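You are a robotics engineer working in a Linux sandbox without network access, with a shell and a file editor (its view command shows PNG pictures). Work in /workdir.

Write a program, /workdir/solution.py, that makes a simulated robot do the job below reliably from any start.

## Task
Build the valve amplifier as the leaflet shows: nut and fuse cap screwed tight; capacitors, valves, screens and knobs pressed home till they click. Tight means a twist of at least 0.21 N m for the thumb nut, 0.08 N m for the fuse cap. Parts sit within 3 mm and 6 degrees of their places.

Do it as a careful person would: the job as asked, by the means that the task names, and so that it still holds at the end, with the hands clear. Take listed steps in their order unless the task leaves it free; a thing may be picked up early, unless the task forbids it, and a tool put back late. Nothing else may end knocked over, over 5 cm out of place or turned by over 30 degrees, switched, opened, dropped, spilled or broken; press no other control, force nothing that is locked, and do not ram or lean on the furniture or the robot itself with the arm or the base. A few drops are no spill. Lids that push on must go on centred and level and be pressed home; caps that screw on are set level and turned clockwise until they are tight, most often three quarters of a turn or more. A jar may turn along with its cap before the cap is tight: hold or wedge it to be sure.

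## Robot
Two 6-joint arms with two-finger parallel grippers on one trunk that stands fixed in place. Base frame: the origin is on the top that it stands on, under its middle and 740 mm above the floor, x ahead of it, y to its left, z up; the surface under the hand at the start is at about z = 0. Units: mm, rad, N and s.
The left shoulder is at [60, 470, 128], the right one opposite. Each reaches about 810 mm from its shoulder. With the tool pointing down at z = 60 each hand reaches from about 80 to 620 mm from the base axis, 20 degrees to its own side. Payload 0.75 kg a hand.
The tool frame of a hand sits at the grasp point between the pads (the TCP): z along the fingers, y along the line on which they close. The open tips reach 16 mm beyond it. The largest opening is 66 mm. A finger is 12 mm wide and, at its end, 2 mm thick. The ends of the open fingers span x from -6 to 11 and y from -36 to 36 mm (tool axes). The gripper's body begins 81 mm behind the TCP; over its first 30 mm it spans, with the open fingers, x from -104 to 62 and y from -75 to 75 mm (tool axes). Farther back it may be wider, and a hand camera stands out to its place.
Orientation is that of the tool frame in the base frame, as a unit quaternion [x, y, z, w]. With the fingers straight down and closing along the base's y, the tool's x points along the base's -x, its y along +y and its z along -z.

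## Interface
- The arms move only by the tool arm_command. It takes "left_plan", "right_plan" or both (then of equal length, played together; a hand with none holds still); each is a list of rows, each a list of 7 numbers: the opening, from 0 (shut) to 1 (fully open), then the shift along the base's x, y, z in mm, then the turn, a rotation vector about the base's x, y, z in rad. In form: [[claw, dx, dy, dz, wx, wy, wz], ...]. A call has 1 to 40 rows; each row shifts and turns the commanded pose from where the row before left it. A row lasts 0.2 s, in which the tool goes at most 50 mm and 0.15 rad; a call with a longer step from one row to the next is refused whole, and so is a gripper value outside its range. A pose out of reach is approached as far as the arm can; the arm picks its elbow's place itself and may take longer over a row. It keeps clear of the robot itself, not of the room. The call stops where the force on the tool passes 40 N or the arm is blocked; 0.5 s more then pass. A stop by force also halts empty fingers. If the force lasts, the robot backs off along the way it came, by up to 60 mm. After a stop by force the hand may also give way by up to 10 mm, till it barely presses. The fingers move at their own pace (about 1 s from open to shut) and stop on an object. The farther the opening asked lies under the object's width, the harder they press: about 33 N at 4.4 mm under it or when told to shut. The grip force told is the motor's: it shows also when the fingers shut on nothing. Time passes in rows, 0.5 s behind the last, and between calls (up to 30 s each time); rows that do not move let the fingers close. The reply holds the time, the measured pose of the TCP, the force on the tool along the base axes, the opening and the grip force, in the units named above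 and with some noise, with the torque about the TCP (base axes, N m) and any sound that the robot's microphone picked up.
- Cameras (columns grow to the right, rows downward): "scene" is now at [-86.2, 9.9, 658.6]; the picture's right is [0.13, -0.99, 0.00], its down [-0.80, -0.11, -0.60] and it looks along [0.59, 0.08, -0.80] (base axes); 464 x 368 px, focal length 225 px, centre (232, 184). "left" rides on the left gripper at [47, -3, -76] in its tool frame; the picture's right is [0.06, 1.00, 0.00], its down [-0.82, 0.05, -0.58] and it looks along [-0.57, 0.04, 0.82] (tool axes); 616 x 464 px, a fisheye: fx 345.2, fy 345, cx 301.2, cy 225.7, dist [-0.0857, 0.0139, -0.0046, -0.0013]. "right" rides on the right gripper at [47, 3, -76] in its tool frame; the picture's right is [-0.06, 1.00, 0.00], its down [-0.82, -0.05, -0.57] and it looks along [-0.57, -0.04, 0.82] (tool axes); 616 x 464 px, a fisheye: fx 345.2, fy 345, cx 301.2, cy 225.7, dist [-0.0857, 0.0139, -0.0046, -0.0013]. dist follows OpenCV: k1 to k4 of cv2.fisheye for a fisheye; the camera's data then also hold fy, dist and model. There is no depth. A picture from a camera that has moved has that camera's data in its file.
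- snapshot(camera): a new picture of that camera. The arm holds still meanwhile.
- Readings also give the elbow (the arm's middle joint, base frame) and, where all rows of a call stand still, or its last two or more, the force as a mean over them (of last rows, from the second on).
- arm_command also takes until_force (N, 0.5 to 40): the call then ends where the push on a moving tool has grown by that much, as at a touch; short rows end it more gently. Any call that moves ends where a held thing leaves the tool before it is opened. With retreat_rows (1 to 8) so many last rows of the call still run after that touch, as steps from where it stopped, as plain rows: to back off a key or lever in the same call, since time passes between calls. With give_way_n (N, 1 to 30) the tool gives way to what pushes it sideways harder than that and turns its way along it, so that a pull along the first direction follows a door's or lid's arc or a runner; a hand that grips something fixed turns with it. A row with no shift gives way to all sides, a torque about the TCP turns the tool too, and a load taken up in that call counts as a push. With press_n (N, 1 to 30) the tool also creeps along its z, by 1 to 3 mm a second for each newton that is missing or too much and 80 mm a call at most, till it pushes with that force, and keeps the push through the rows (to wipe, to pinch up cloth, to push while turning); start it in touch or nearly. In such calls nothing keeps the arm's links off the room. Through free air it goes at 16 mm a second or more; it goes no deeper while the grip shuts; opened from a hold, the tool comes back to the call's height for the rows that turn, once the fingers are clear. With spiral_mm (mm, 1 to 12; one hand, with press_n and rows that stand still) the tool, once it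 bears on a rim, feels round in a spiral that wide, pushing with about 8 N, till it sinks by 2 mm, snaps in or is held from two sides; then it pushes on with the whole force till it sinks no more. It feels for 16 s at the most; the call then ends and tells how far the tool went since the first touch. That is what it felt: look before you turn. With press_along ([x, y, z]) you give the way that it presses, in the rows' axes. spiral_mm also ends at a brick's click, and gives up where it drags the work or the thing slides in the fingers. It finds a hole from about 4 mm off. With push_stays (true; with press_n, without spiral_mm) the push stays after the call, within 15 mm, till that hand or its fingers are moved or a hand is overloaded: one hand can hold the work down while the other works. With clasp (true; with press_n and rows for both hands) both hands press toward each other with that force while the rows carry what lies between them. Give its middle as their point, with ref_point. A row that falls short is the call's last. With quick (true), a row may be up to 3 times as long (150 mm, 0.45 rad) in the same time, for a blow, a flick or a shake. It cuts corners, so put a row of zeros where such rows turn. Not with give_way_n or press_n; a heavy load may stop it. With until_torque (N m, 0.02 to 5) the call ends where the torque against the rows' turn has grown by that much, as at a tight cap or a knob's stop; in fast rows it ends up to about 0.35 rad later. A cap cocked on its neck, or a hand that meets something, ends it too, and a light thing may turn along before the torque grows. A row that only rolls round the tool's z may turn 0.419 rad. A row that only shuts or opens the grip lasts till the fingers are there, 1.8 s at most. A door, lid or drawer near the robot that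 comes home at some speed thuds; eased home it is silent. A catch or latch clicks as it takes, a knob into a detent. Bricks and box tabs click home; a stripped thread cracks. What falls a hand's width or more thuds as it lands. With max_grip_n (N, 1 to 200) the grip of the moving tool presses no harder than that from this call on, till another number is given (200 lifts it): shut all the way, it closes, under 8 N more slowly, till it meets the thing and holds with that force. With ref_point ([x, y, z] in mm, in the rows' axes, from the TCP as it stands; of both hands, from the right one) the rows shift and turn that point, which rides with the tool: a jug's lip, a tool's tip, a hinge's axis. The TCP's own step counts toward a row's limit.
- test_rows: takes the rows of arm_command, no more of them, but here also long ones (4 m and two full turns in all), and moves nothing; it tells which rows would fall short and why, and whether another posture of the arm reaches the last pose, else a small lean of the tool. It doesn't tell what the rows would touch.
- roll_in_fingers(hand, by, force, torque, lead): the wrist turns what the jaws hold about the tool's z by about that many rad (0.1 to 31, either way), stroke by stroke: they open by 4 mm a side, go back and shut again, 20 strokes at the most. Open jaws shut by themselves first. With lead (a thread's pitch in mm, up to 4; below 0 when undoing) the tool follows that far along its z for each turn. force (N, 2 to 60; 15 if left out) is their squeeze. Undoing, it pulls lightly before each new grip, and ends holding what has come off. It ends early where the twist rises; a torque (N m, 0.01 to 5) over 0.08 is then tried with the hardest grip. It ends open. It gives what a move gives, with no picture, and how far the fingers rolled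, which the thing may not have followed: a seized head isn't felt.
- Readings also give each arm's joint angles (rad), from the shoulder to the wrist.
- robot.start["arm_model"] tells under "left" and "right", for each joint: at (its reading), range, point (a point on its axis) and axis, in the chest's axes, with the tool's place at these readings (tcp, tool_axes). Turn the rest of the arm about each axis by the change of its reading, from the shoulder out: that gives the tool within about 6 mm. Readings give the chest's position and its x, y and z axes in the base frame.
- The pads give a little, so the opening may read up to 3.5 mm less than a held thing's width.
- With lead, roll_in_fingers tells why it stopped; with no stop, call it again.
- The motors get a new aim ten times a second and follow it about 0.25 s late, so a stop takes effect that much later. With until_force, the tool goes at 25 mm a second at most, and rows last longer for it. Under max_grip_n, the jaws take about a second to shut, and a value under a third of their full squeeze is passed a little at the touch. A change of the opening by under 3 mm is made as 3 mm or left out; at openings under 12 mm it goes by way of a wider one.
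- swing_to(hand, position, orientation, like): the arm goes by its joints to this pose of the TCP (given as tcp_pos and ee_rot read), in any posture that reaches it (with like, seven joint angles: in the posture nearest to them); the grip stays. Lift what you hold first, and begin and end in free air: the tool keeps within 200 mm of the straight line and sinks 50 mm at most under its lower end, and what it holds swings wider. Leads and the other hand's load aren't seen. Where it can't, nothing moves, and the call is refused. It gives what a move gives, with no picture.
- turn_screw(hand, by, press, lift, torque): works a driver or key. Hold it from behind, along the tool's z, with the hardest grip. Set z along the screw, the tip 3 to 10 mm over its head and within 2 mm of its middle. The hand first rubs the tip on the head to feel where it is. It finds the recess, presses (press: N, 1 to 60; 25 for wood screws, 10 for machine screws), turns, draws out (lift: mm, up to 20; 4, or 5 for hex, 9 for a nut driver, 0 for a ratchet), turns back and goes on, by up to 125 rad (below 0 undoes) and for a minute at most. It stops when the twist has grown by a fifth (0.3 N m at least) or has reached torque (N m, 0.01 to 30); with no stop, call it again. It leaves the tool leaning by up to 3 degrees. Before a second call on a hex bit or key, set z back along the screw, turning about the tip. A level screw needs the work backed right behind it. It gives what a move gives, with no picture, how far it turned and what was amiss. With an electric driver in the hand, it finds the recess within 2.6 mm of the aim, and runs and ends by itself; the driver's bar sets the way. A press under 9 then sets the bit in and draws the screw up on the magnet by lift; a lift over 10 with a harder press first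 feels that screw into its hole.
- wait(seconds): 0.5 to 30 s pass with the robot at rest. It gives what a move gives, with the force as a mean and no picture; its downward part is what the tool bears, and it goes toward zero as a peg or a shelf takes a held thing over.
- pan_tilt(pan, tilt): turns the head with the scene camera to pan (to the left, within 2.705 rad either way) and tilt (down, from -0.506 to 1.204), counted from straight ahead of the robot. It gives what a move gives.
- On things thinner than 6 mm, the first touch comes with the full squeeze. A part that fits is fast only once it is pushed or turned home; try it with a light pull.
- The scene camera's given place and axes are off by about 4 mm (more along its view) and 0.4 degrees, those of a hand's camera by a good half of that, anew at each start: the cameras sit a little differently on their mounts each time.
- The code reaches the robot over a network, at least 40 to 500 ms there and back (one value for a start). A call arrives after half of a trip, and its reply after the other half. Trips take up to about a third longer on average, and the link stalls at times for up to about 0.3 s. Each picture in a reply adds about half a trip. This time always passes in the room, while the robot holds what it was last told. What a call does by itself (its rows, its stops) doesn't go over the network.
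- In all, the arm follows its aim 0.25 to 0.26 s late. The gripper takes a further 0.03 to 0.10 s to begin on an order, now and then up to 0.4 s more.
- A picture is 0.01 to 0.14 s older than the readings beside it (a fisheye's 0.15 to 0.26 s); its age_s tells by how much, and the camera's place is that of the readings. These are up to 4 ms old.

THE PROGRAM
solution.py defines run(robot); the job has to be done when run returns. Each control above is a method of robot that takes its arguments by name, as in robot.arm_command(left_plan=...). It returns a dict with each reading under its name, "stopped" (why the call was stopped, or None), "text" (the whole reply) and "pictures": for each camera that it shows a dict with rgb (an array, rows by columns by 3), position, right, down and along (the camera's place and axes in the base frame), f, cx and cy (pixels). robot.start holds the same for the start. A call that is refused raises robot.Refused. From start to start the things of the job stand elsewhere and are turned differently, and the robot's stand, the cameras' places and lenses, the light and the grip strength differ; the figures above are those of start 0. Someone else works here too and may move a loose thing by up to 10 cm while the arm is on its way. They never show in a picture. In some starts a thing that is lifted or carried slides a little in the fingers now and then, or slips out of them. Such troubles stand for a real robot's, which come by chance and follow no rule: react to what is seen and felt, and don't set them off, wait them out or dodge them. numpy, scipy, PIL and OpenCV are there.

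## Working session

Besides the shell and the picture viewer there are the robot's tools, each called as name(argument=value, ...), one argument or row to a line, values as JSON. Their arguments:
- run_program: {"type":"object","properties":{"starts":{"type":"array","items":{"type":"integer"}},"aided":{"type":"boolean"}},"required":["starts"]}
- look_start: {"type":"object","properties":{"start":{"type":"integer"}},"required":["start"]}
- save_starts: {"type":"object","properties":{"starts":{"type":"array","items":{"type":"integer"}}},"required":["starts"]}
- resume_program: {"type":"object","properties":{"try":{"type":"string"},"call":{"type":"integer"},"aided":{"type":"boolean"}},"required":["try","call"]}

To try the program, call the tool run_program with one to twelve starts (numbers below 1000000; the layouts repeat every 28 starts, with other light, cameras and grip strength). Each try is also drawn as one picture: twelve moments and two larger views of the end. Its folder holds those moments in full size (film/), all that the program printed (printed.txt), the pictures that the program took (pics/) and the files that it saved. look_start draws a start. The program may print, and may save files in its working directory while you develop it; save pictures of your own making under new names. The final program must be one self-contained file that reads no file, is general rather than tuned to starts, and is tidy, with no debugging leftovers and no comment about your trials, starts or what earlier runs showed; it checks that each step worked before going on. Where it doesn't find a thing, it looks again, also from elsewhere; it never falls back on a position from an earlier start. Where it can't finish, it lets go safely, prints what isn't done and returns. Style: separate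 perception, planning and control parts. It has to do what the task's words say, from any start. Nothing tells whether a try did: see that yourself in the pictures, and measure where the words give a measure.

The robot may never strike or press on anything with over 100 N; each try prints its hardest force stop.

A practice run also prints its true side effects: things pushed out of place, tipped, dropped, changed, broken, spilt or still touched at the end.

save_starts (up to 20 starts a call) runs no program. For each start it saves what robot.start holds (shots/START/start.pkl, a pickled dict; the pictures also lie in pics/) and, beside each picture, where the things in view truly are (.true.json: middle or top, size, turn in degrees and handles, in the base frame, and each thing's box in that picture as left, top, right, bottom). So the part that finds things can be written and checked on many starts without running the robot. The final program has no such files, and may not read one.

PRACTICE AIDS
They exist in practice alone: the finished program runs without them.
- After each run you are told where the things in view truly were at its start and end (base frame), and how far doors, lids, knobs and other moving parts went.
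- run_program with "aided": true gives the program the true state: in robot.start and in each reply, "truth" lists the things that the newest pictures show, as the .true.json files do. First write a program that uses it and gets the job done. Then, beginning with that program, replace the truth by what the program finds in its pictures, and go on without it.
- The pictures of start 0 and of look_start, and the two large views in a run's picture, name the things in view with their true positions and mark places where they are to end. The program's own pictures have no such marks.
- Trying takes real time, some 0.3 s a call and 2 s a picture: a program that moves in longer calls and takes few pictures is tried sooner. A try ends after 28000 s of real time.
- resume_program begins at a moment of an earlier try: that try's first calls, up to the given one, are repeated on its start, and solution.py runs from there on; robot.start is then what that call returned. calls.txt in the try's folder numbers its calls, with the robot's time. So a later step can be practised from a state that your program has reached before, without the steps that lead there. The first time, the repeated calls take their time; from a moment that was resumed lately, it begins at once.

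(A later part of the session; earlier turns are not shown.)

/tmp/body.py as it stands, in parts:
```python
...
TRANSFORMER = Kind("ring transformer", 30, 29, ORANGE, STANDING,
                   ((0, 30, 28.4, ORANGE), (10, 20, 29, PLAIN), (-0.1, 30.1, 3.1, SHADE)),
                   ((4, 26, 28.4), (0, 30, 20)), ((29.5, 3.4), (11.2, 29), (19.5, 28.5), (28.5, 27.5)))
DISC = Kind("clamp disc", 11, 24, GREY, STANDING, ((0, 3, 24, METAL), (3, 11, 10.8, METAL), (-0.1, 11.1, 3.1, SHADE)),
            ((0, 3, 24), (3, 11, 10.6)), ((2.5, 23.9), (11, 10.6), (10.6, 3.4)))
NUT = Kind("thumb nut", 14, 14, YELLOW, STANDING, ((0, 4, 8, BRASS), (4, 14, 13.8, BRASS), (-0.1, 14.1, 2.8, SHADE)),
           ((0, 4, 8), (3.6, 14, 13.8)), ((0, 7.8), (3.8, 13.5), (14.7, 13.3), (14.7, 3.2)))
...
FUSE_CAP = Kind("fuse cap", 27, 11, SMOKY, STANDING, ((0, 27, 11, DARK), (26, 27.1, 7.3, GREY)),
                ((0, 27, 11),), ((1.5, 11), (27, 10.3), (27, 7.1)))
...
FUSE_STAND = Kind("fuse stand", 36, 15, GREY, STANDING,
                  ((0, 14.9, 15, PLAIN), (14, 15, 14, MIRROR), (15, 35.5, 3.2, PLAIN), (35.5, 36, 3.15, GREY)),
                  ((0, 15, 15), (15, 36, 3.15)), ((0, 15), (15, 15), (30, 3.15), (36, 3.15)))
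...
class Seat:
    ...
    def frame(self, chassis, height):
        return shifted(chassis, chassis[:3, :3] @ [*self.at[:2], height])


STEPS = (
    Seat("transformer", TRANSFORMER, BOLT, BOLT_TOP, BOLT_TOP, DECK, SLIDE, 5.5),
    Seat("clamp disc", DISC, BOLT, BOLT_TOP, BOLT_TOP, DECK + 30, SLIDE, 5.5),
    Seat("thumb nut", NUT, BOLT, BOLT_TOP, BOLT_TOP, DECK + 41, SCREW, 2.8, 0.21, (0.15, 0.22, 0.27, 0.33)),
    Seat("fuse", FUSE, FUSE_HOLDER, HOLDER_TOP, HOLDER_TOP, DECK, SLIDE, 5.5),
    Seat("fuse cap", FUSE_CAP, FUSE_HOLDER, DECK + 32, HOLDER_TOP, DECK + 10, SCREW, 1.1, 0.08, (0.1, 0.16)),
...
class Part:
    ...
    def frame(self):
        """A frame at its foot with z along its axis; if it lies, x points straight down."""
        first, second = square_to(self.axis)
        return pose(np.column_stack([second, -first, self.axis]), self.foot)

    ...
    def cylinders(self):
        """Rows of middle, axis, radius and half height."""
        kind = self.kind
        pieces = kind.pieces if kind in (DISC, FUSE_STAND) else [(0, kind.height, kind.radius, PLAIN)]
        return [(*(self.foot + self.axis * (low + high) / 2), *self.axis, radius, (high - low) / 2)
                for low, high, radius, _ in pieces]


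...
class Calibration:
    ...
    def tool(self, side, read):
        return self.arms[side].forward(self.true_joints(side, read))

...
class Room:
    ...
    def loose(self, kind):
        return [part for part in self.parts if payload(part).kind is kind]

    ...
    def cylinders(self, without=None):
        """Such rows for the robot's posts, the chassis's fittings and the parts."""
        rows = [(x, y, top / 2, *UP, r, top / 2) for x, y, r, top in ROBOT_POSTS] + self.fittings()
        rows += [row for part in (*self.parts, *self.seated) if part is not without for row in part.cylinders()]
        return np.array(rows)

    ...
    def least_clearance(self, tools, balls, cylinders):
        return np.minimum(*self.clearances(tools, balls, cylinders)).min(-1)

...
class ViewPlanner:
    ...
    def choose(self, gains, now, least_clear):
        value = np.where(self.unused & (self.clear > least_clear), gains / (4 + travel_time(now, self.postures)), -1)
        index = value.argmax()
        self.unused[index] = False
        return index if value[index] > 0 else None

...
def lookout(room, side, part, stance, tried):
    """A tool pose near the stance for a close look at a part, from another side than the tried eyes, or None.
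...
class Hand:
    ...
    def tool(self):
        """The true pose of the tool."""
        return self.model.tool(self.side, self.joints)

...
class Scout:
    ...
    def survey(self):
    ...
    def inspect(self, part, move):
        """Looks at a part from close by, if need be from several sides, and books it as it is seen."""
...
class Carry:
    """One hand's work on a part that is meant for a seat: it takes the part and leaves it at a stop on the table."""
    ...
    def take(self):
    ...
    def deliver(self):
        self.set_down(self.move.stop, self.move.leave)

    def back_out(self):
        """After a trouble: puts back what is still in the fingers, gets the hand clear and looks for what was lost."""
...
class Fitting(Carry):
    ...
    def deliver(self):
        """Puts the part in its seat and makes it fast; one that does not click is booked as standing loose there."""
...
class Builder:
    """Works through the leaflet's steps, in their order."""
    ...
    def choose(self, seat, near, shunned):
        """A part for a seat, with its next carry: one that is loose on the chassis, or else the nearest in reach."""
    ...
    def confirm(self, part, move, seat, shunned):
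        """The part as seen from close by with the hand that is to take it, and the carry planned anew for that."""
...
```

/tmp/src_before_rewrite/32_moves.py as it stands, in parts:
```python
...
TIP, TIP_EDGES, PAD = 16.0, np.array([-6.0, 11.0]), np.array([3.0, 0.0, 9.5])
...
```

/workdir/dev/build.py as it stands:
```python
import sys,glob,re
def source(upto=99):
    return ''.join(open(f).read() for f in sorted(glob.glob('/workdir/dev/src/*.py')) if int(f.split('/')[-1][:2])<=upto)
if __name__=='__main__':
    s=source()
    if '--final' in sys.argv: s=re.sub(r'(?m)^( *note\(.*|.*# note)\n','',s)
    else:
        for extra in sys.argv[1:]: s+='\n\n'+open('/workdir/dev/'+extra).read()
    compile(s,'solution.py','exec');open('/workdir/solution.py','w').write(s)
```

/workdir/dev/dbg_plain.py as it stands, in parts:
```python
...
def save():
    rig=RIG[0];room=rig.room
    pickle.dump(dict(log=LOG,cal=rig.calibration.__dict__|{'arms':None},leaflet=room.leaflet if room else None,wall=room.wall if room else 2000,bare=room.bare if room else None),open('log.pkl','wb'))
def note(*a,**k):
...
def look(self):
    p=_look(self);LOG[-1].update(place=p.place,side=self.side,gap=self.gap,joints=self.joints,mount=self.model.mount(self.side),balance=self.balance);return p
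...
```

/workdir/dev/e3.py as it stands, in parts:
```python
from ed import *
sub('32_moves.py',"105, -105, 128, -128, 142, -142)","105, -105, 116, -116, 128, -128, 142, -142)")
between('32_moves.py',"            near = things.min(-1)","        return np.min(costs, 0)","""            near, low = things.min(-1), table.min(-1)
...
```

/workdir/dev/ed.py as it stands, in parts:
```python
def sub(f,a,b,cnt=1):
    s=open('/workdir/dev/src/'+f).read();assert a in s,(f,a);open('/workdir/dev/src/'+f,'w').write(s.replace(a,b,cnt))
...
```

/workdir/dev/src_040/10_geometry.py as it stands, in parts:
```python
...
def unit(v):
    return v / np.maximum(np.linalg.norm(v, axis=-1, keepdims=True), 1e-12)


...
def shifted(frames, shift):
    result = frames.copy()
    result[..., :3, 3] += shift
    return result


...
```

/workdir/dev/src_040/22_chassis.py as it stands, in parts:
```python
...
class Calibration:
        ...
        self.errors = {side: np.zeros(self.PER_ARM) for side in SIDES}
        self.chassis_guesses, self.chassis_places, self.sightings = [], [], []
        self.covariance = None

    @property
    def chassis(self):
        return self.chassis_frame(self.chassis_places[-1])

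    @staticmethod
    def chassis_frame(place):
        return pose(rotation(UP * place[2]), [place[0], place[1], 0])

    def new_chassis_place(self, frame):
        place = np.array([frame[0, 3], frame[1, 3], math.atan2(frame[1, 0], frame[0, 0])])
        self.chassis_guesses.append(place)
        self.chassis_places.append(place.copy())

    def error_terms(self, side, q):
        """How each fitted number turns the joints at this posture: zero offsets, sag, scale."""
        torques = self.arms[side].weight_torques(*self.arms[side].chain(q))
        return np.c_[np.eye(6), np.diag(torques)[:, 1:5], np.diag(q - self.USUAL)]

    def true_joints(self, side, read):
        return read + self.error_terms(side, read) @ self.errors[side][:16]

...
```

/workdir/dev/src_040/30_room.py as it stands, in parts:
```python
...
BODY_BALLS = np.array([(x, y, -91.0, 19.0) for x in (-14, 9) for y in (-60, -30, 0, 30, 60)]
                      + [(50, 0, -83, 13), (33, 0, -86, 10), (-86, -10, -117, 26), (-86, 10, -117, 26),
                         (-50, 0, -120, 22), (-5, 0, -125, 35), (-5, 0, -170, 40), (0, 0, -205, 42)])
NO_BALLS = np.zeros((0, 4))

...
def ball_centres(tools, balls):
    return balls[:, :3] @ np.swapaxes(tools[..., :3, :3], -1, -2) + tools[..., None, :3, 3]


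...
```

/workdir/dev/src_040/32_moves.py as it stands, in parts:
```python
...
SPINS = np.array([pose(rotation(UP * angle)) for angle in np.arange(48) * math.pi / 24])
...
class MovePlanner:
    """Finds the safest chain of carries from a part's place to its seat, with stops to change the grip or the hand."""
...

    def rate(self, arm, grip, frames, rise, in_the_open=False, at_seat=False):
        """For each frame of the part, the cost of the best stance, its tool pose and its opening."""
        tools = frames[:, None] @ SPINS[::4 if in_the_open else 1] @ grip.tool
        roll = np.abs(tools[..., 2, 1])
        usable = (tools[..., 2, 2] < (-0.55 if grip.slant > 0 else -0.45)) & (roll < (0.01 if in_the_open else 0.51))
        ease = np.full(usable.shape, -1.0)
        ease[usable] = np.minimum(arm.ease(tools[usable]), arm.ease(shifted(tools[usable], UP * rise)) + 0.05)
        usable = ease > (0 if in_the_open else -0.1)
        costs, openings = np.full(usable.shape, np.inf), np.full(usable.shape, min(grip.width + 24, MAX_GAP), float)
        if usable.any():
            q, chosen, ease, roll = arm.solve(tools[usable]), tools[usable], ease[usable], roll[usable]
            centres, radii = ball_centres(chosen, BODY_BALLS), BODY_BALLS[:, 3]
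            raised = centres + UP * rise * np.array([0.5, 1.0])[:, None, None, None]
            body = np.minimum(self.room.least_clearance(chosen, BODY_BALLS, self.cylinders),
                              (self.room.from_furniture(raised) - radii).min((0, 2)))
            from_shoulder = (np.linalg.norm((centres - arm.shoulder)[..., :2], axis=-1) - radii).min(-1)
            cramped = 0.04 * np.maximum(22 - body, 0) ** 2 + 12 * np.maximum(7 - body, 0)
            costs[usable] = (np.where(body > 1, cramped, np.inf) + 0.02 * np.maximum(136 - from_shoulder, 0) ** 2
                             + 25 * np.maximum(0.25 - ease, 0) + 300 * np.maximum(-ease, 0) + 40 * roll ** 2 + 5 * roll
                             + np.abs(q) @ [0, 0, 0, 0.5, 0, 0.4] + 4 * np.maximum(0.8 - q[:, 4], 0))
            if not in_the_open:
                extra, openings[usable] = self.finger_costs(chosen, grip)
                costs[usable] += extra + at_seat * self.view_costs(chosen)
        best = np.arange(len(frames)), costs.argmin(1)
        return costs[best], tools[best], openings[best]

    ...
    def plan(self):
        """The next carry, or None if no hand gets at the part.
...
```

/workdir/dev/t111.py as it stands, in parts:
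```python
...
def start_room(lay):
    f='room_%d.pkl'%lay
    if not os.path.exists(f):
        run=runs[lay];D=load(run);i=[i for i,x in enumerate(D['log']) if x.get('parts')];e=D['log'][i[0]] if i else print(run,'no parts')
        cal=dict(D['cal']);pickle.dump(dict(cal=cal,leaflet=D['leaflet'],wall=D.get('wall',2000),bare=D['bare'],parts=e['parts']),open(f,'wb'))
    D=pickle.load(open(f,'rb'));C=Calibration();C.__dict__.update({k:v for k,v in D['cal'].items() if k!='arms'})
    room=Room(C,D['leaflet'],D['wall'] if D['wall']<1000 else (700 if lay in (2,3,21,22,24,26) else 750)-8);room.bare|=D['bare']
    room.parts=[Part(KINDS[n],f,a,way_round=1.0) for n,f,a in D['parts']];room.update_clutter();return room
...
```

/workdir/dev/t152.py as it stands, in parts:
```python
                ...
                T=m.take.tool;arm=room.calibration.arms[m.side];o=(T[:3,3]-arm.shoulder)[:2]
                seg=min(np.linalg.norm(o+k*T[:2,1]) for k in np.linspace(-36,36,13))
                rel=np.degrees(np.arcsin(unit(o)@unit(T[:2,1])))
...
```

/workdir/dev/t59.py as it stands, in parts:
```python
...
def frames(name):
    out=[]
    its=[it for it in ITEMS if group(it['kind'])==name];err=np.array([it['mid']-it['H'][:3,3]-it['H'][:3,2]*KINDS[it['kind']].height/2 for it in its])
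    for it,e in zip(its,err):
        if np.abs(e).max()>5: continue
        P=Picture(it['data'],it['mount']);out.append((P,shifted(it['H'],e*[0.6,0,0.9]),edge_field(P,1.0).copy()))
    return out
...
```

```bash
cd /workdir/dev; grep -n -i -B5 -A6 "would meet" ../runs/026_start396/notes.txt ../runs/038_start392/notes.txt -h | cut -c1-200; grep -h -A12 "plan left -1[0-9][0-9]" ../runs/0[23]*_start{312,340,368,396,424}/notes.txt 2>/dev/null | cut -c1-200 | head -50
python3 - <<'E'
from ed import *
sub('32_moves.py','''            from_shoulder = (np.linalg.norm((centres - arm.shoulder)[..., :2], axis=-1) - radii).min(-1)
            cramped = 0.04 * np.maximum(22 - body, 0) ** 2 + 12 * np.maximum(7 - body, 0)
            costs[usable] = (np.where(body > 1, cramped, np.inf) + 0.02 * np.maximum(136 - from_shoulder, 0) ** 2
''','''            cramped = 0.04 * np.maximum(22 - body, 0) ** 2 + 12 * np.maximum(7 - body, 0)
            costs[usable] = (np.where(body > 1, cramped, np.inf) + self.shoulder_costs(arm, chosen)
''')
sub('32_moves.py','''    def rate(self, arm,''','''    @staticmethod
    def shoulder_costs(arm, tools):
        """Costs for the hand's body and its fingers' whole span nearing the arm's own foot, which the robot shuns."""
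        def spare(balls):
            offsets = (ball_centres(tools, balls) - arm.shoulder)[..., :2]
            return (np.linalg.norm(offsets, axis=-1) - balls[:, 3]).min(-1)
        return 0.02 * np.maximum(136 - spare(BODY_BALLS), 0) ** 2 + 0.2 * np.maximum(130 - spare(FINGER_SPAN), 0) ** 2

    def rate(self, arm,''')
sub('30_room.py','NO_BALLS = ','''FINGER_SPAN = np.array([(0, y, TIP, 0) for y in (-36, -18, 0, 18, 36)])
NO_BALLS = ''')
E
sed -i 's/seg=min(np.linalg.norm(o+k\*T\[:2,1\])/seg=min(np.linalg.norm(o+16*T[:2,2]+k*T[:2,1])/' t152.py
(OMP_NUM_THREADS=1 python3 t152.py 0 > b0.txt 2>&1 &  OMP_NUM_THREADS=1 python3 t152.py 1 > b1.txt 2>&1; wait); cat b0.txt b1.txt | sort -n
```

```text
403-[547 1216s]     heard: snap
404-[547 1216s] push 14 [-0.4  0.5  0.2] [-1.8  1.7 22. ] 17.90
405-[552 1222s] ===== V4
406-[554 1229s] look green valve lying fit 0.79 view 1.00 way 6.75 12.61 moved [ 1.2 -1.9  0. ] turn 2.10
407-[554 1229s] plan left -142 49.43 6.00 [195.7 482.1  10. ] [-0.4  0.9  0. ] -> (([300., 340.,  10.]), 'lying')
408:[555 1232s]     left hand out of reach, approached as far as the arm can: row 7 (row 7: the arm would meet the robot's body; short by 2.0 mm and 0.14 rad)
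409-[555 1232s] TRAVEL STOP 22
410-[558 1239s]    settled 1 [ 0.5  0.5 -1.3] [-0.  -0.1  0.1]
411-[560 1243s] at False [-0.2 -0.4 -1. ] [ 2.7 -2.1  8.5]
412-[561 1244s] gap 17.70 of 20
413-[561 1244s] taken [ 24.1   1.5 -12.4] [-35.2   0.2  45.2]
414-[562 1246s] gap 17.70 of 20
--
116-[203 474s] EXERCISE drop valve screen [ 56.3  21.7 103.3]
117-[205 477s] TROUBLE exercise: slipped
118-[213 492s] search valve screen 150 [(([504.8, -50.8,  14.5]), 'lying', np.float64(0.16))]
119-[216 504s] look valve screen lying fit 0.97 view 1.00 way 1.79 3.00 moved [-0.7  0.6  0. ] turn 1.30
120-[216 504s] plan left 50 44.44 6.00 [168.1 352.7  14.5] [0.6 0.8 0. ] -> (([180., 300.,  26.]), 'standing')
121:[217 507s]     left hand out of reach, approached as far as the arm can: row 6 (row 6: the arm would meet the robot's body; short by 17.0 mm and 0.035 rad)
122-[217 507s] TRAVEL STOP 22
123-[220 512s]    settled 1 [ 1.4 -0.7 -2.7] [0.2 0.1 0.5]
124-[222 516s] at False [-0.2  0.3 -1.6] [ 2.7  2.3 14.9]
125-[223 518s] at False [-0.3  0.3 -1.4] [-0.4  4.2 17.6]
126-[224 520s] gap 27.30 of 29
127-[224 520s] taken [-20.   -0.2  29.8] [ 43.6   0.1 -37.2]
[554 1229s] plan left -142 49.43 6.00 [195.7 482.1  10. ] [-0.4  0.9  0. ] -> (([300., 340.,  10.]), 'lying')
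[555 1232s]     left hand out of reach, approached as far as the arm can: row 7 (row 7: the arm would meet the robot's body; short by 2.0 mm and 0.14 rad)
[555 1232s] TRAVEL STOP 22
[558 1239s]    settled 1 [ 0.5  0.5 -1.3] [-0.  -0.1  0.1]
[560 1243s] at False [-0.2 -0.4 -1. ] [ 2.7 -2.1  8.5]
[561 1244s] gap 17.70 of 20
[561 1244s] taken [ 24.1   1.5 -12.4] [-35.2   0.2  45.2]
[562 1246s] gap 17.70 of 20
[563 1249s] gap 17.70 of 20
[564 1251s]    settled 1 [-0.1  1.3 -1.4] [ 0.3  0.3 -0.2]
[565 1254s]     stopped in row 11 (left hand): the force on the tool changed by as much as was asked; the commanded pose now lies on the row's line, as far along as t
[565 1254s] touch z off -1.56 [ 0.2 -2.   1. ]
[565 1254s] gap 17.70 of 20
0 V4 lying d 165 left -48 cost 17 seg 156 rel 25 body 22 [300. 300.  23.]
0 screen V3 lying d 159 left 43 cost 52 seg 126 rel 80 body 14 [220. 340.  26.]
2 transformer standing d 170 left 10 cost 3 seg 153 rel 35 body 36 None
4 V4 lying d 137 left -142 cost 206 seg 104 rel -75 body 13 [300. 340.  10.]
9 TONE standing d 158 left 20 cost 8 seg 143 rel 31 body 36 None
11 screen V4 lying d 170 left -48 cost 17 seg 146 rel 47 body 23 [180. 260.  26.]
16 fuse cap standing d 165 left 20 cost 18 seg 163 rel 3 body 37 [180. -60.  14.]
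17 V6 lying d 161 left 128 cost 45 seg 124 rel -69 body 22 [180. 260.  16.]
17 thumb nut standing d 156 right 28 cost 17 seg 153 rel -1 body 33 [220. -60.   7.]
17 transformer standing d 155 left 20 cost 7 seg 135 rel -39 body 34 None
19 fuse cap standing d 120 left 28 cost 76 seg 117 rel 4 body 8 [300. 380.  14.]
20 TONE standing d 151 left 20 cost 9 seg 132 rel 38 body 31 None
20 V5 lying d 167 left -61 cost 19 seg 153 rel -36 body 29 [ 140. -180.   40.]
23 V5 lying d 169 left 105 cost 34 seg 151 rel 26 body 23 [380. 140.  16.]
24 TONE standing d 142 left 28 cost 12 seg 140 rel -9 body 27 None
25 V5 lying d 148 left 116 cost 38 seg 126 rel 33 body 30 [300. 540.  16.]
27 V5 lying d 156 left -61 cost 19 seg 162 rel 2 body 17 [300. 340.  40.]
27 screen V4 lying d 153 left -61 cost 17 seg 149 rel 19 body 28 [340. 340.  26.]
```

```bash
cd /workdir/dev; cp src_040/* src/; sed -n 53,58p src/10_geometry.py
python3 - <<'E'
from ed import *
sub('32_moves.py','''        tools = frames[:, None] @ SPINS[::4 if in_the_open else 1] @ grip.tool
''','''        tools, askew = self.off_shoulder(arm, frames[:, None] @ SPINS[::4 if in_the_open else 1] @ grip.tool)
''')
sub('32_moves.py','''4 * np.maximum(0.8 - q[:, 4], 0))''','''4 * np.maximum(0.8 - q[:, 4], 0) + askew[usable])''')
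sub('32_moves.py','''    def rate(self, arm,''','''    @staticmethod
    def off_shoulder(arm, tools):
        """Close to the arm's own foot the robot needs room: the poses drawn back there, and costs for not facing it."""
        offsets = (tools[..., :3, 3] - arm.shoulder) * [1, 1, 0]
        distance, closing = np.linalg.norm(offsets, axis=-1, keepdims=True), tools[..., :3, 1]
        lack, askew = np.clip(133 - distance, 0, 6), (offsets * closing).sum(-1, keepdims=True) / distance
        return shifted(tools, lack * (offsets / distance - askew * closing)), 30 * (lack * askew ** 2)[..., 0]

    def rate(self, arm,''')
E
cat > t153.py <<'E'
from t111 import *
room=start_room(19);room.filled=list(STEPS[:4]);room.parts=[p for p in room.parts if p.kind not in (TRANSFORMER,DISC,NUT,FUSE_STAND)]
part=room.loose(FUSE_CAP)[0];sh=[]
for k in range(6):
    m=MovePlanner(room,part,STEPS[4],sh).plan();arm=room.calibration.arms[m.side];T=m.take.tool;o=(T[:3,3]-arm.shoulder)[:2]
    print(m.side,m.grip.slant,'%.1f'%m.cost,'d %.0f rel %.0f'%(np.linalg.norm(o),np.degrees(np.arcsin(unit(o)@unit(T[:2,1])))),'body',room.least_clearance(T[None],BODY_BALLS,room.cylinders(part)),m.stop and m.stop.middle,m.take.opening,lookout(room,m.side,part,T,[]) is not None);sh.append((m.side,m.grip.slant))
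E
OMP_NUM_THREADS=1 python3 t153.py;(OMP_NUM_THREADS=1 python3 t152.py 0 > b0.txt 2>&1 &  OMP_NUM_THREADS=1 python3 t152.py 1 > b1.txt 2>&1; wait); diff <(cat a0.txt a1.txt | sort -n | sed 's/seg [0-9]*//') <(cat b0.txt b1.txt | sort -n| sed 's/seg [0-9]*//')
```

```text
def shifted(frames, shift):
    result = frames.copy()
    result[..., :3, 3] += shift
    return result


left 28 30.2 d 130 rel -3 body [13.87] [300.  380.   13.5] 38.0 True
left 28 42.2 d 130 rel -3 body [13.87] [300.  380.   13.5] 38.0 True
left 28 54.2 d 130 rel -3 body [13.87] [300.  380.   13.5] 38.0 True
left 36 58.8 d 132 rel -30 body [16.71] [300.  380.   13.5] 38.0 True
left 43 59.8 d 132 rel -30 body [7.35] [300.  380.   13.5] 32.0 True
left 28 66.2 d 130 rel -3 body [13.87] [300.  380.   13.5] 38.0 True
11c11
< 19 fuse cap standing d 120 left 36 cost 27  rel -31 body 18 [300. 380.  14.]
---
> 19 fuse cap standing d 120 left 28 cost 30  rel -3 body 14 [300. 380.  14.]
```

```bash
cd /workdir/dev; cat > dbg_cap.py <<'E'
# ---- practice only: just the first carry of the fuse cap, planned as if the earlier steps were done
def build(self):
    RIG.append(self.rig);self.scout.survey();room=self.rig.room;room.filled=list(STEPS[:4]);seat=STEPS[4];shunned=[]
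    for _ in range(3):
        job=None
        try:
            part,move=self.choose(seat,seat.frame(self.rig.calibration.chassis,0)[:3,3],shunned)
            part,move=self.confirm(part,move,seat,shunned)
            note('plan',move.side,move.grip.slant,float(move.cost),part.middle,move.take.tool[:3,2]*10)
            job=Carry(self.scout,part,move,seat);job.take();job.hand.look();job.deliver()
            part=self.scout.inspect(room.loose(FUSE_CAP)[0],move);print('carried',part.middle,part.state,move.stop.middle);break
        except Trouble as t:
            note('TROUBLE',t);print(t);shunned.append((move.side,move.grip.slant));job and job.back_out()
    save()
Builder.build=build
E
python3 build.py dbg_plain.py dbg_cap.py
```

```text
(no output)
```

run_program(
  starts=[467,327,19,47],
  aided=true,
)

```text
start 467: the program ran to its end; ended at 226 s after 115 calls; force stops 0; side effects: none; picture: runs/043_start467/film.png
truly, at the start (base frame, mm): amplifier chassis middle [195.0, 196.0, 46.0], turned 0.0 degrees; ring transformer middle [310.0, 609.0, 15.0], turned 12.0 degrees; clamp disc middle [506.0, 530.0, 6.0], turned 101.0 degrees; fuse middle [307.0, 41.0, 20.0], turned -81.0 degrees; thumb nut middle [350.0, -87.0, 7.0], turned 32.0 degrees; blue capacitor middle [475.0, 233.0, 15.0], turned 58.0 degrees; blue capacitor middle [455.0, -27.0, 15.0], turned 12.0 degrees; red rectifier valve middle [553.0, -98.0, 13.0], turned 120.0 degrees; large black valve middle [359.0, 462.0, 16.0], turned -65.0 degrees; large black valve middle [445.0, 303.0, 16.0], turned 20.0 degrees; small green valve middle [290.0, 458.0, 10.0], turned -123.0 degrees; valve screen middle [370.0, -189.0, 15.0], turned 75.0 degrees; small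 green valve middle [459.0, 96.0, 10.0], turned 75.0 degrees; valve screen middle [503.0, 444.0, 15.0], turned 47.0 degrees; small green valve middle [419.0, 579.0, 10.0], turned -54.0 degrees; valve screen middle [232.0, 31.0, 15.0], turned -145.0 degrees
truly, at the end (base frame, mm): amplifier chassis middle [195.0, 196.0, 46.0], turned 0.0 degrees; ring transformer middle [310.0, 609.0, 15.0], turned 12.0 degrees; fuse middle [307.0, 41.0, 20.0], turned -81.0 degrees; thumb nut middle [350.0, -87.0, 7.0], turned 32.0 degrees; blue capacitor middle [475.0, 233.0, 15.0], turned 58.0 degrees; blue capacitor middle [455.0, -27.0, 15.0], turned 12.0 degrees; red rectifier valve middle [553.0, -98.0, 13.0], turned 120.0 degrees; large black valve middle [359.0, 462.0, 16.0], turned -65.0 degrees; large black valve middle [445.0, 303.0, 16.0], turned 20.0 degrees; small green valve middle [290.0, 458.0, 10.0], turned -123.0 degrees; valve screen middle [370.0, -189.0, 15.0], turned 75.0 degrees; small green valve middle [459.0, 96.0, 10.0], turned 75.0 degrees; valve screen middle [503.0, 444.0, 15.0], turned 47.0 degrees; small green valve middle [419.0, 579.0, 10.0], turned -54.0 degrees; valve screen middle [232.0, 31.0, 15.0], turned -145.0 degrees; red knob middle [257.0, -102.0, 10.0], turned -123.0 degrees
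the fingers do not get down beside the fuse cap
the fingers do not get down beside the fuse cap
the left arm finds no free way

start 327: the program ran to its end; ended at 200 s after 91 calls; force stops 0; side effects: none; picture: runs/043_start327/film.png
truly, at the start (base frame, mm): amplifier chassis middle [195.0, 196.0, 46.0], turned 0.0 degrees; ring transformer middle [310.0, 609.0, 15.0], turned 12.0 degrees; clamp disc middle [506.0, 530.0, 6.0], turned 101.0 degrees; fuse middle [307.0, 41.0, 20.0], turned -81.0 degrees; thumb nut middle [350.0, -87.0, 7.0], turned 32.0 degrees; blue capacitor middle [475.0, 233.0, 15.0], turned 58.0 degrees; blue capacitor middle [455.0, -27.0, 15.0], turned 12.0 degrees; red rectifier valve middle [553.0, -98.0, 13.0], turned 120.0 degrees; large black valve middle [359.0, 462.0, 16.0], turned -65.0 degrees; large black valve middle [445.0, 303.0, 16.0], turned 20.0 degrees; small green valve middle [290.0, 458.0, 10.0], turned -123.0 degrees; valve screen middle [370.0, -189.0, 15.0], turned 75.0 degrees; small green valve middle [459.0, 96.0, 10.0], turned 75.0 degrees; valve screen middle [503.0, 444.0, 15.0], turned 47.0 degrees; small green valve middle [419.0, 579.0, 10.0], turned -54.0 degrees; valve screen middle [232.0, 31.0, 15.0], turned -145.0 degrees
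truly, at the end (base frame, mm): amplifier chassis middle [195.0, 196.0, 46.0], turned 0.0 degrees; ring transformer middle [310.0, 609.0, 15.0], turned 12.0 degrees; fuse middle [307.0, 41.0, 20.0], turned -81.0 degrees; thumb nut middle [350.0, -87.0, 7.0], turned 32.0 degrees; blue capacitor middle [475.0, 233.0, 15.0], turned 58.0 degrees; blue capacitor middle [455.0, -27.0, 15.0], turned 12.0 degrees; red rectifier valve middle [553.0, -98.0, 13.0], turned 120.0 degrees; large black valve middle [359.0, 462.0, 16.0], turned -65.0 degrees; large black valve middle [445.0, 303.0, 16.0], turned 20.0 degrees; small green valve middle [290.0, 458.0, 10.0], turned -123.0 degrees; valve screen middle [370.0, -189.0, 15.0], turned 75.0 degrees; small green valve middle [459.0, 96.0, 10.0], turned 75.0 degrees; valve screen middle [503.0, 444.0, 15.0], turned 47.0 degrees; small green valve middle [419.0, 579.0, 10.0], turned -54.0 degrees; valve screen middle [232.0, 31.0, 15.0], turned -145.0 degrees; red knob middle [257.0, -102.0, 10.0], turned -123.0 degrees
the fingers do not get down beside the fuse cap
carried [297.5 378.3  13.5] standing [300.  380.   13.5]

start 19: the program ran to its end; ended at 237 s after 132 calls; force stops 0; side effects: none; picture: runs/043_start19/film.png
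truly, at the start (base frame, mm): amplifier chassis middle [195.0, 196.0, 46.0], turned 0.0 degrees; ring transformer middle [310.0, 610.0, 15.0], turned 12.0 degrees; clamp disc middle [506.0, 530.0, 6.0], turned 101.0 degrees; fuse middle [307.0, 41.0, 20.0], turned -80.0 degrees; thumb nut middle [350.0, -86.0, 7.0], turned 32.0 degrees; blue capacitor middle [475.0, 234.0, 15.0], turned 58.0 degrees; blue capacitor middle [455.0, -27.0, 15.0], turned 12.0 degrees; red rectifier valve middle [553.0, -98.0, 13.0], turned 120.0 degrees; large black valve middle [359.0, 462.0, 16.0], turned -65.0 degrees; large black valve middle [445.0, 303.0, 16.0], turned 20.0 degrees; small green valve middle [290.0, 458.0, 10.0], turned -123.0 degrees; valve screen middle [370.0, -189.0, 15.0], turned 75.0 degrees; small green valve middle [459.0, 96.0, 10.0], turned 75.0 degrees; valve screen middle [503.0, 445.0, 15.0], turned 47.0 degrees; small green valve middle [419.0, 579.0, 10.0], turned -54.0 degrees; valve screen middle [232.0, 31.0, 15.0], turned -145.0 degrees
truly, at the end (base frame, mm): amplifier chassis middle [195.0, 196.0, 46.0], turned 0.0 degrees; ring transformer middle [310.0, 610.0, 15.0], turned 12.0 degrees; fuse middle [307.0, 41.0, 20.0], turned -80.0 degrees; thumb nut middle [350.0, -86.0, 7.0], turned 32.0 degrees; blue capacitor middle [475.0, 234.0, 15.0], turned 58.0 degrees; blue capacitor middle [455.0, -27.0, 15.0], turned 12.0 degrees; red rectifier valve middle [553.0, -98.0, 13.0], turned 120.0 degrees; large black valve middle [359.0, 462.0, 16.0], turned -65.0 degrees; large black valve middle [445.0, 303.0, 16.0], turned 20.0 degrees; small green valve middle [290.0, 458.0, 10.0], turned -123.0 degrees; valve screen middle [370.0,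 -189.0, 15.0], turned 75.0 degrees; small green valve middle [459.0, 96.0, 10.0], turned 75.0 degrees; valve screen middle [503.0, 445.0, 15.0], turned 47.0 degrees; small green valve middle [419.0, 579.0, 10.0], turned -54.0 degrees; valve screen middle [232.0, 31.0, 15.0], turned -145.0 degrees; red knob middle [257.0, -102.0, 10.0], turned -123.0 degrees
the fingers do not get down beside the fuse cap
the fingers do not get down beside the fuse cap
the fingers do not get down beside the fuse cap

start 47: the program ran to its end; ended at 219 s after 112 calls; force stops 0; side effects: none; picture: runs/043_start47/film.png
truly, at the start (base frame, mm): amplifier chassis middle [195.0, 196.0, 46.0], turned 0.0 degrees; ring transformer middle [310.0, 609.0, 15.0], turned 12.0 degrees; clamp disc middle [506.0, 530.0, 6.0], turned 101.0 degrees; thumb nut middle [350.0, -87.0, 7.0], turned 32.0 degrees; blue capacitor middle [475.0, 233.0, 15.0], turned 58.0 degrees; blue capacitor middle [455.0, -27.0, 15.0], turned 12.0 degrees; red rectifier valve middle [553.0, -98.0, 13.0], turned 120.0 degrees; large black valve middle [359.0, 462.0, 16.0], turned -65.0 degrees; large black valve middle [445.0, 303.0, 16.0], turned 20.0 degrees; small green valve middle [290.0, 458.0, 10.0], turned -123.0 degrees; valve screen middle [370.0, -189.0, 15.0], turned 75.0 degrees; small green valve middle [459.0, 96.0, 10.0], turned 75.0 degrees; valve screen middle [503.0, 444.0, 15.0], turned 47.0 degrees; small green valve middle [419.0, 579.0, 10.0], turned -54.0 degrees; valve screen middle [232.0, 31.0, 15.0], turned -145.0 degrees; red knob middle [257.0, -102.0, 10.0], turned -123.0 degrees
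truly, at the end (base frame, mm): amplifier chassis middle [195.0, 196.0, 46.0], turned 0.0 degrees; ring transformer middle [310.0, 609.0, 15.0], turned 12.0 degrees; fuse middle [307.0, 41.0, 20.0], turned -81.0 degrees; thumb nut middle [350.0, -87.0, 7.0], turned 32.0 degrees; blue capacitor middle [475.0, 233.0, 15.0], turned 58.0 degrees; blue capacitor middle [455.0, -27.0, 15.0], turned 12.0 degrees; red rectifier valve middle [553.0, -98.0, 13.0], turned 120.0 degrees; large black valve middle [359.0, 462.0, 16.0], turned -65.0 degrees; large black valve middle [445.0, 303.0, 16.0], turned 20.0 degrees; small green valve middle [290.0, 458.0, 10.0], turned -123.0 degrees; valve screen middle [370.0, -189.0, 15.0], turned 75.0 degrees; small green valve middle [459.0, 96.0, 10.0], turned 75.0 degrees; valve screen middle [503.0, 444.0, 15.0], turned 47.0 degrees; small green valve middle [419.0, 579.0, 10.0], turned -54.0 degrees; valve screen middle [232.0, 31.0, 15.0], turned -145.0 degrees; red knob middle [257.0, -102.0, 10.0], turned -123.0 degrees
the fingers do not get down beside the fuse cap
the fingers do not get down beside the fuse cap
the fingers do not get down beside the fuse cap
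```

```bash
cd /workdir/dev; cp final_040.py ../solution.py; for s in 467 327 19 47; do echo == $s; grep -v "^\[[0-9]* [0-9]*s\] \(cal\|chassis\|survey\)" ../runs/043_start$s/notes.txt | sed -n '/plan/,$p' | head -24 | sed 's/left hand out of reach, approached as far as the arm can//' | cut -c1-190; done
```

```text
== 467
[57 154s] plan left 43 16.02 [145.1 376.3  13.5] [-6.8  0.9 -7.3]
[58 157s]     : row 4 (row 4: the arm would meet the robot's body; short by 4.0 mm and 0.07 rad)
[58 157s] TRAVEL STOP 22
[61 162s]     : row 2 (row 2: the arm would meet the robot's body; short by 3.0 mm and 0.017 rad)
[62 163s]     : row 2 (row 2: the arm would meet the robot's body; short by 5.0 mm and 0.017 rad)
[63 164s]     : row 2 (row 2: the arm would meet the robot's body; short by 5.0 mm and 0.017 rad)
[64 165s]     : row 2 (row 2: the arm would meet the robot's body; short by 5.0 mm and 0.017 rad)
[65 166s]     : row 2 (row 2: the arm would meet the robot's body; short by 5.0 mm and 0.017 rad)
[65 166s]    settled 4 [-2.5  4.1 -1.4] [ 0.7  0.5 -0.3]
[66 167s]     : row 1 (row 1: the arm would meet the robot's body; short by 3.0 mm and 0.017 rad)
[67 168s]     : row 1 (row 1: the arm would meet the robot's body; short by 3.0 mm and 0.017 rad)
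[67 168s] at False [ -2.2   4.2 -31.2] [  6.1 -10.2   1.5]
[68 168s]     : row 1 (row 1: the arm would meet the robot's body; short by 3.0 mm and 0.017 rad)
[68 168s] at False [ -2.    4.2 -31.2] [  5.3 -11.3   1.2]
[69 169s]     : row 2 (row 2: the arm would meet the robot's body; short by 4.0 mm and 0.017 rad)
[70 170s]     : row 2 (row 2: the arm would meet the robot's body; short by 5.0 mm and 0.017 rad)
[71 172s]     : row 2 (row 2: the arm would meet the robot's body; short by 4.0 mm and 0.017 rad)
[72 172s]     : row 2 (row 2: the arm would meet the robot's body; short by 5.0 mm and 0.017 rad)
[73 174s]     : row 2 (row 2: the arm would meet the robot's body; short by 4.0 mm and 0.017 rad)
[74 175s]     : row 2 (row 2: the arm would meet the robot's body; short by 5.0 mm and 0.017 rad)
[74 175s]    settled 4 [-2.   4.1 -1.3] [ 0.7  0.4 -0.3]
[75 176s]     : row 1 (row 1: the arm would meet the robot's body; short by 3.0 mm and 0.017 rad)
[76 176s]     : row 1 (row 1: the arm would meet the robot's body; short by 3.0 mm and 0.017 rad)
[76 176s] at False [ -1.9   4.2 -31.2] [  5.2 -11.5   2.4]
== 327
[55 150s] plan left 28 29.79 [139.6 379.7  13.5] [-3.3  3.3 -8.8]
[56 153s]     : row 4 (row 4: the arm would meet the robot's body; short by 8.0 mm and 0.017 rad)
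[57 154s]     : row 2 (row 2: the arm would meet the robot's body; short by 7.0 mm and 0.0 rad)
[57 154s]    settled 1 [ 1.   0.9 -3.1] [-0.5  0.  -0.8]
[58 155s]     : row 2 (row 2: the arm would meet the robot's body; short by 6.0 mm and 0.0 rad)
[59 156s]     : row 1 (row 1: the arm would meet the robot's body; short by 3.0 mm and 0.017 rad)
[59 156s] at False [  0.7   1.  -27.2] [ 1.5 -0.6  2.3]
[60 157s]     : row 2 (row 2: the arm would meet the robot's body; short by 6.0 mm and 0.0 rad)
[60 157s] at False [  0.9   0.9 -27. ] [ 0.4 -0.1  3.2]
[61 158s]    settled 0 [ 0.8  0.6 -0. ] [-0.2 -0.3 -0.1]
[62 160s]     : row 2 (row 2: the arm would meet the robot's body; short by 9.0 mm and 0.0 rad)
[63 161s]     : row 2 (row 2: the arm would meet the robot's body; short by 5.0 mm and 0.0 rad)
[63 161s] at False [  0.3   0.6 -24.2] [ 0.1 -0.6  3.8]
[64 162s]     : row 1 (row 1: the arm would meet the robot's body; short by 3.0 mm and 0.017 rad)
[64 162s] at False [  0.3   0.5 -24.1] [ 0.2 -0.9  3.1]
[65 163s] TROUBLE the fingers do not get down beside the fuse cap
[69 169s] look fuse cap standing fit 0.37 view 0.99 way 0.00 0.00 moved [-0.   0.3  0. ] turn 0.00
[69 169s] plan left 28 42.03 [139.5 380.1  13.5] [-3.3  3.3 -8.8]
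[70 172s]     : row 4 (row 4: the arm would meet the robot's body; short by 13.0 mm and 0.017 rad)
[71 173s]     : row 2 (row 2: the arm would meet the robot's body; short by 3.0 mm and 0.0 rad)
[72 174s]     : row 2 (row 2: the arm would meet the robot's body; short by 9.0 mm and 0.0 rad)
[73 175s]     : row 1 (row 1: the arm would meet the robot's body; short by 3.0 mm and 0.017 rad)
[74 176s]     : row 2 (row 2: the arm would meet the robot's body; short by 9.0 mm and 0.017 rad)
[75 177s]     : row 2 (row 2: the arm would meet the robot's body; short by 6.0 mm and 0.0 rad)
== 19
[57 150s] plan left 43 16.74 [143.9 376.7  13.5] [-6.8  0.9 -7.3]
[58 153s]     : row 4 (row 4: the arm would meet the robot's body; short by 5.0 mm and 0.087 rad)
[58 153s] TRAVEL STOP 22
[61 158s]     : row 2 (row 2: the arm would meet the robot's body; short by 4.0 mm and 0.017 rad)
[62 159s]     : row 2 (row 2: the arm would meet the robot's body; short by 6.0 mm and 0.017 rad)
[63 160s]     : row 2 (row 2: the arm would meet the robot's body; short by 6.0 mm and 0.017 rad)
[64 161s]     : row 2 (row 2: the arm would meet the robot's body; short by 6.0 mm and 0.017 rad)
[65 162s]     : row 2 (row 2: the arm would meet the robot's body; short by 6.0 mm and 0.017 rad)
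[65 162s]    settled 4 [-2.3  5.  -3. ] [ 0.7  0.3 -0.5]
[66 163s]     : row 1 (row 1: the arm would meet the robot's body; short by 3.0 mm and 0.017 rad)
[67 164s]     : row 1 (row 1: the arm would meet the robot's body; short by 3.0 mm and 0.017 rad)
[67 164s] at False [ -1.9   5.1 -32.8] [  8.2 -12.2  -1.9]
[68 164s]     : row 1 (row 1: the arm would meet the robot's body; short by 3.0 mm and 0.017 rad)
[68 164s] at False [ -1.9   5.1 -32.7] [  7.5 -11.6  -2.3]
[69 166s]     : row 2 (row 2: the arm would meet the robot's body; short by 5.0 mm and 0.017 rad)
[70 166s]     : row 2 (row 2: the arm would meet the robot's body; short by 5.0 mm and 0.017 rad)
[71 168s]     : row 2 (row 2: the arm would meet the robot's body; short by 5.0 mm and 0.017 rad)
[72 169s]     : row 2 (row 2: the arm would meet the robot's body; short by 6.0 mm and 0.017 rad)
[73 170s]     : row 2 (row 2: the arm would meet the robot's body; short by 5.0 mm and 0.017 rad)
[74 171s]     : row 2 (row 2: the arm would meet the robot's body; short by 6.0 mm and 0.017 rad)
[74 171s]    settled 4 [-1.5  5.3 -3. ] [ 0.7  0.3 -0.7]
[75 172s]     : row 1 (row 1: the arm would meet the robot's body; short by 4.0 mm and 0.017 rad)
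[76 172s]     : row 1 (row 1: the arm would meet the robot's body; short by 3.0 mm and 0.017 rad)
[76 172s] at False [ -1.5   5.3 -32.8] [  6.9 -11.7  -1.7]
== 47
[57 151s] plan left 28 27.72 [141.6 378.4  13.5] [-3.3  3.3 -8.8]
[58 154s]     : row 4 (row 4: the arm would meet the robot's body; short by 3.0 mm and 0.0 rad)
[59 155s]     : row 2 (row 2: the arm would meet the robot's body; short by 8.0 mm and 0.0 rad)
[59 155s]    settled 1 [ 0.9  1.5 -2.8] [-0.4 -0.1  0. ]
[60 156s]     : row 2 (row 2: the arm would meet the robot's body; short by 5.0 mm and 0.0 rad)
[61 156s]     : row 1 (row 1: the arm would meet the robot's body; short by 3.0 mm and 0.017 rad)
[61 156s] at False [  0.4   1.5 -27.5] [ 0.3 -0.8  3.5]
[62 157s]     : row 2 (row 2: the arm would meet the robot's body; short by 5.0 mm and 0.0 rad)
[62 157s] at False [  1.2   1.  -26.6] [ 0.9 -0.9  2.9]
[63 159s]    settled 0 [-0.5 -0.1  0.3] [-0.2  0.   0.3]
[64 160s]     : row 2 (row 2: the arm would meet the robot's body; short by 9.0 mm and 0.0 rad)
[65 160s]     : row 1 (row 1: the arm would meet the robot's body; short by 3.0 mm and 0.017 rad)
[65 160s] at False [ -0.1  -0.5 -26.1] [ 2.3 -1.8  0.8]
[66 161s]     : row 2 (row 2: the arm would meet the robot's body; short by 5.0 mm and 0.0 rad)
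[66 161s] at False [ -0.   -0.6 -26. ] [ 2.3 -2.1  0.8]
[67 163s] TROUBLE the fingers do not get down beside the fuse cap
[71 168s] look fuse cap standing fit 0.35 view 1.00 way 0.00 0.00 moved [0. 1. 0.] turn 0.00
[71 168s] plan left 28 40.15 [141.6 379.4  13.5] [-3.3  3.3 -8.8]
[72 171s]     : row 3 (row 3: the arm would meet the robot's body; short by 7.0 mm and 0.0 rad)
[73 172s]     : row 2 (row 2: the arm would meet the robot's body; short by 8.0 mm and 0.0 rad)
[74 173s]     : row 2 (row 2: the arm would meet the robot's body; short by 4.0 mm and 0.0 rad)
[75 174s]     : row 2 (row 2: the arm would meet the robot's body; short by 4.0 mm and 0.0 rad)
[76 175s]     : row 2 (row 2: the arm would meet the robot's body; short by 4.0 mm and 0.0 rad)
[76 175s]    settled 4 [-0.3  0.3 -4. ] [-0.2 -0.2 -0. ]
```

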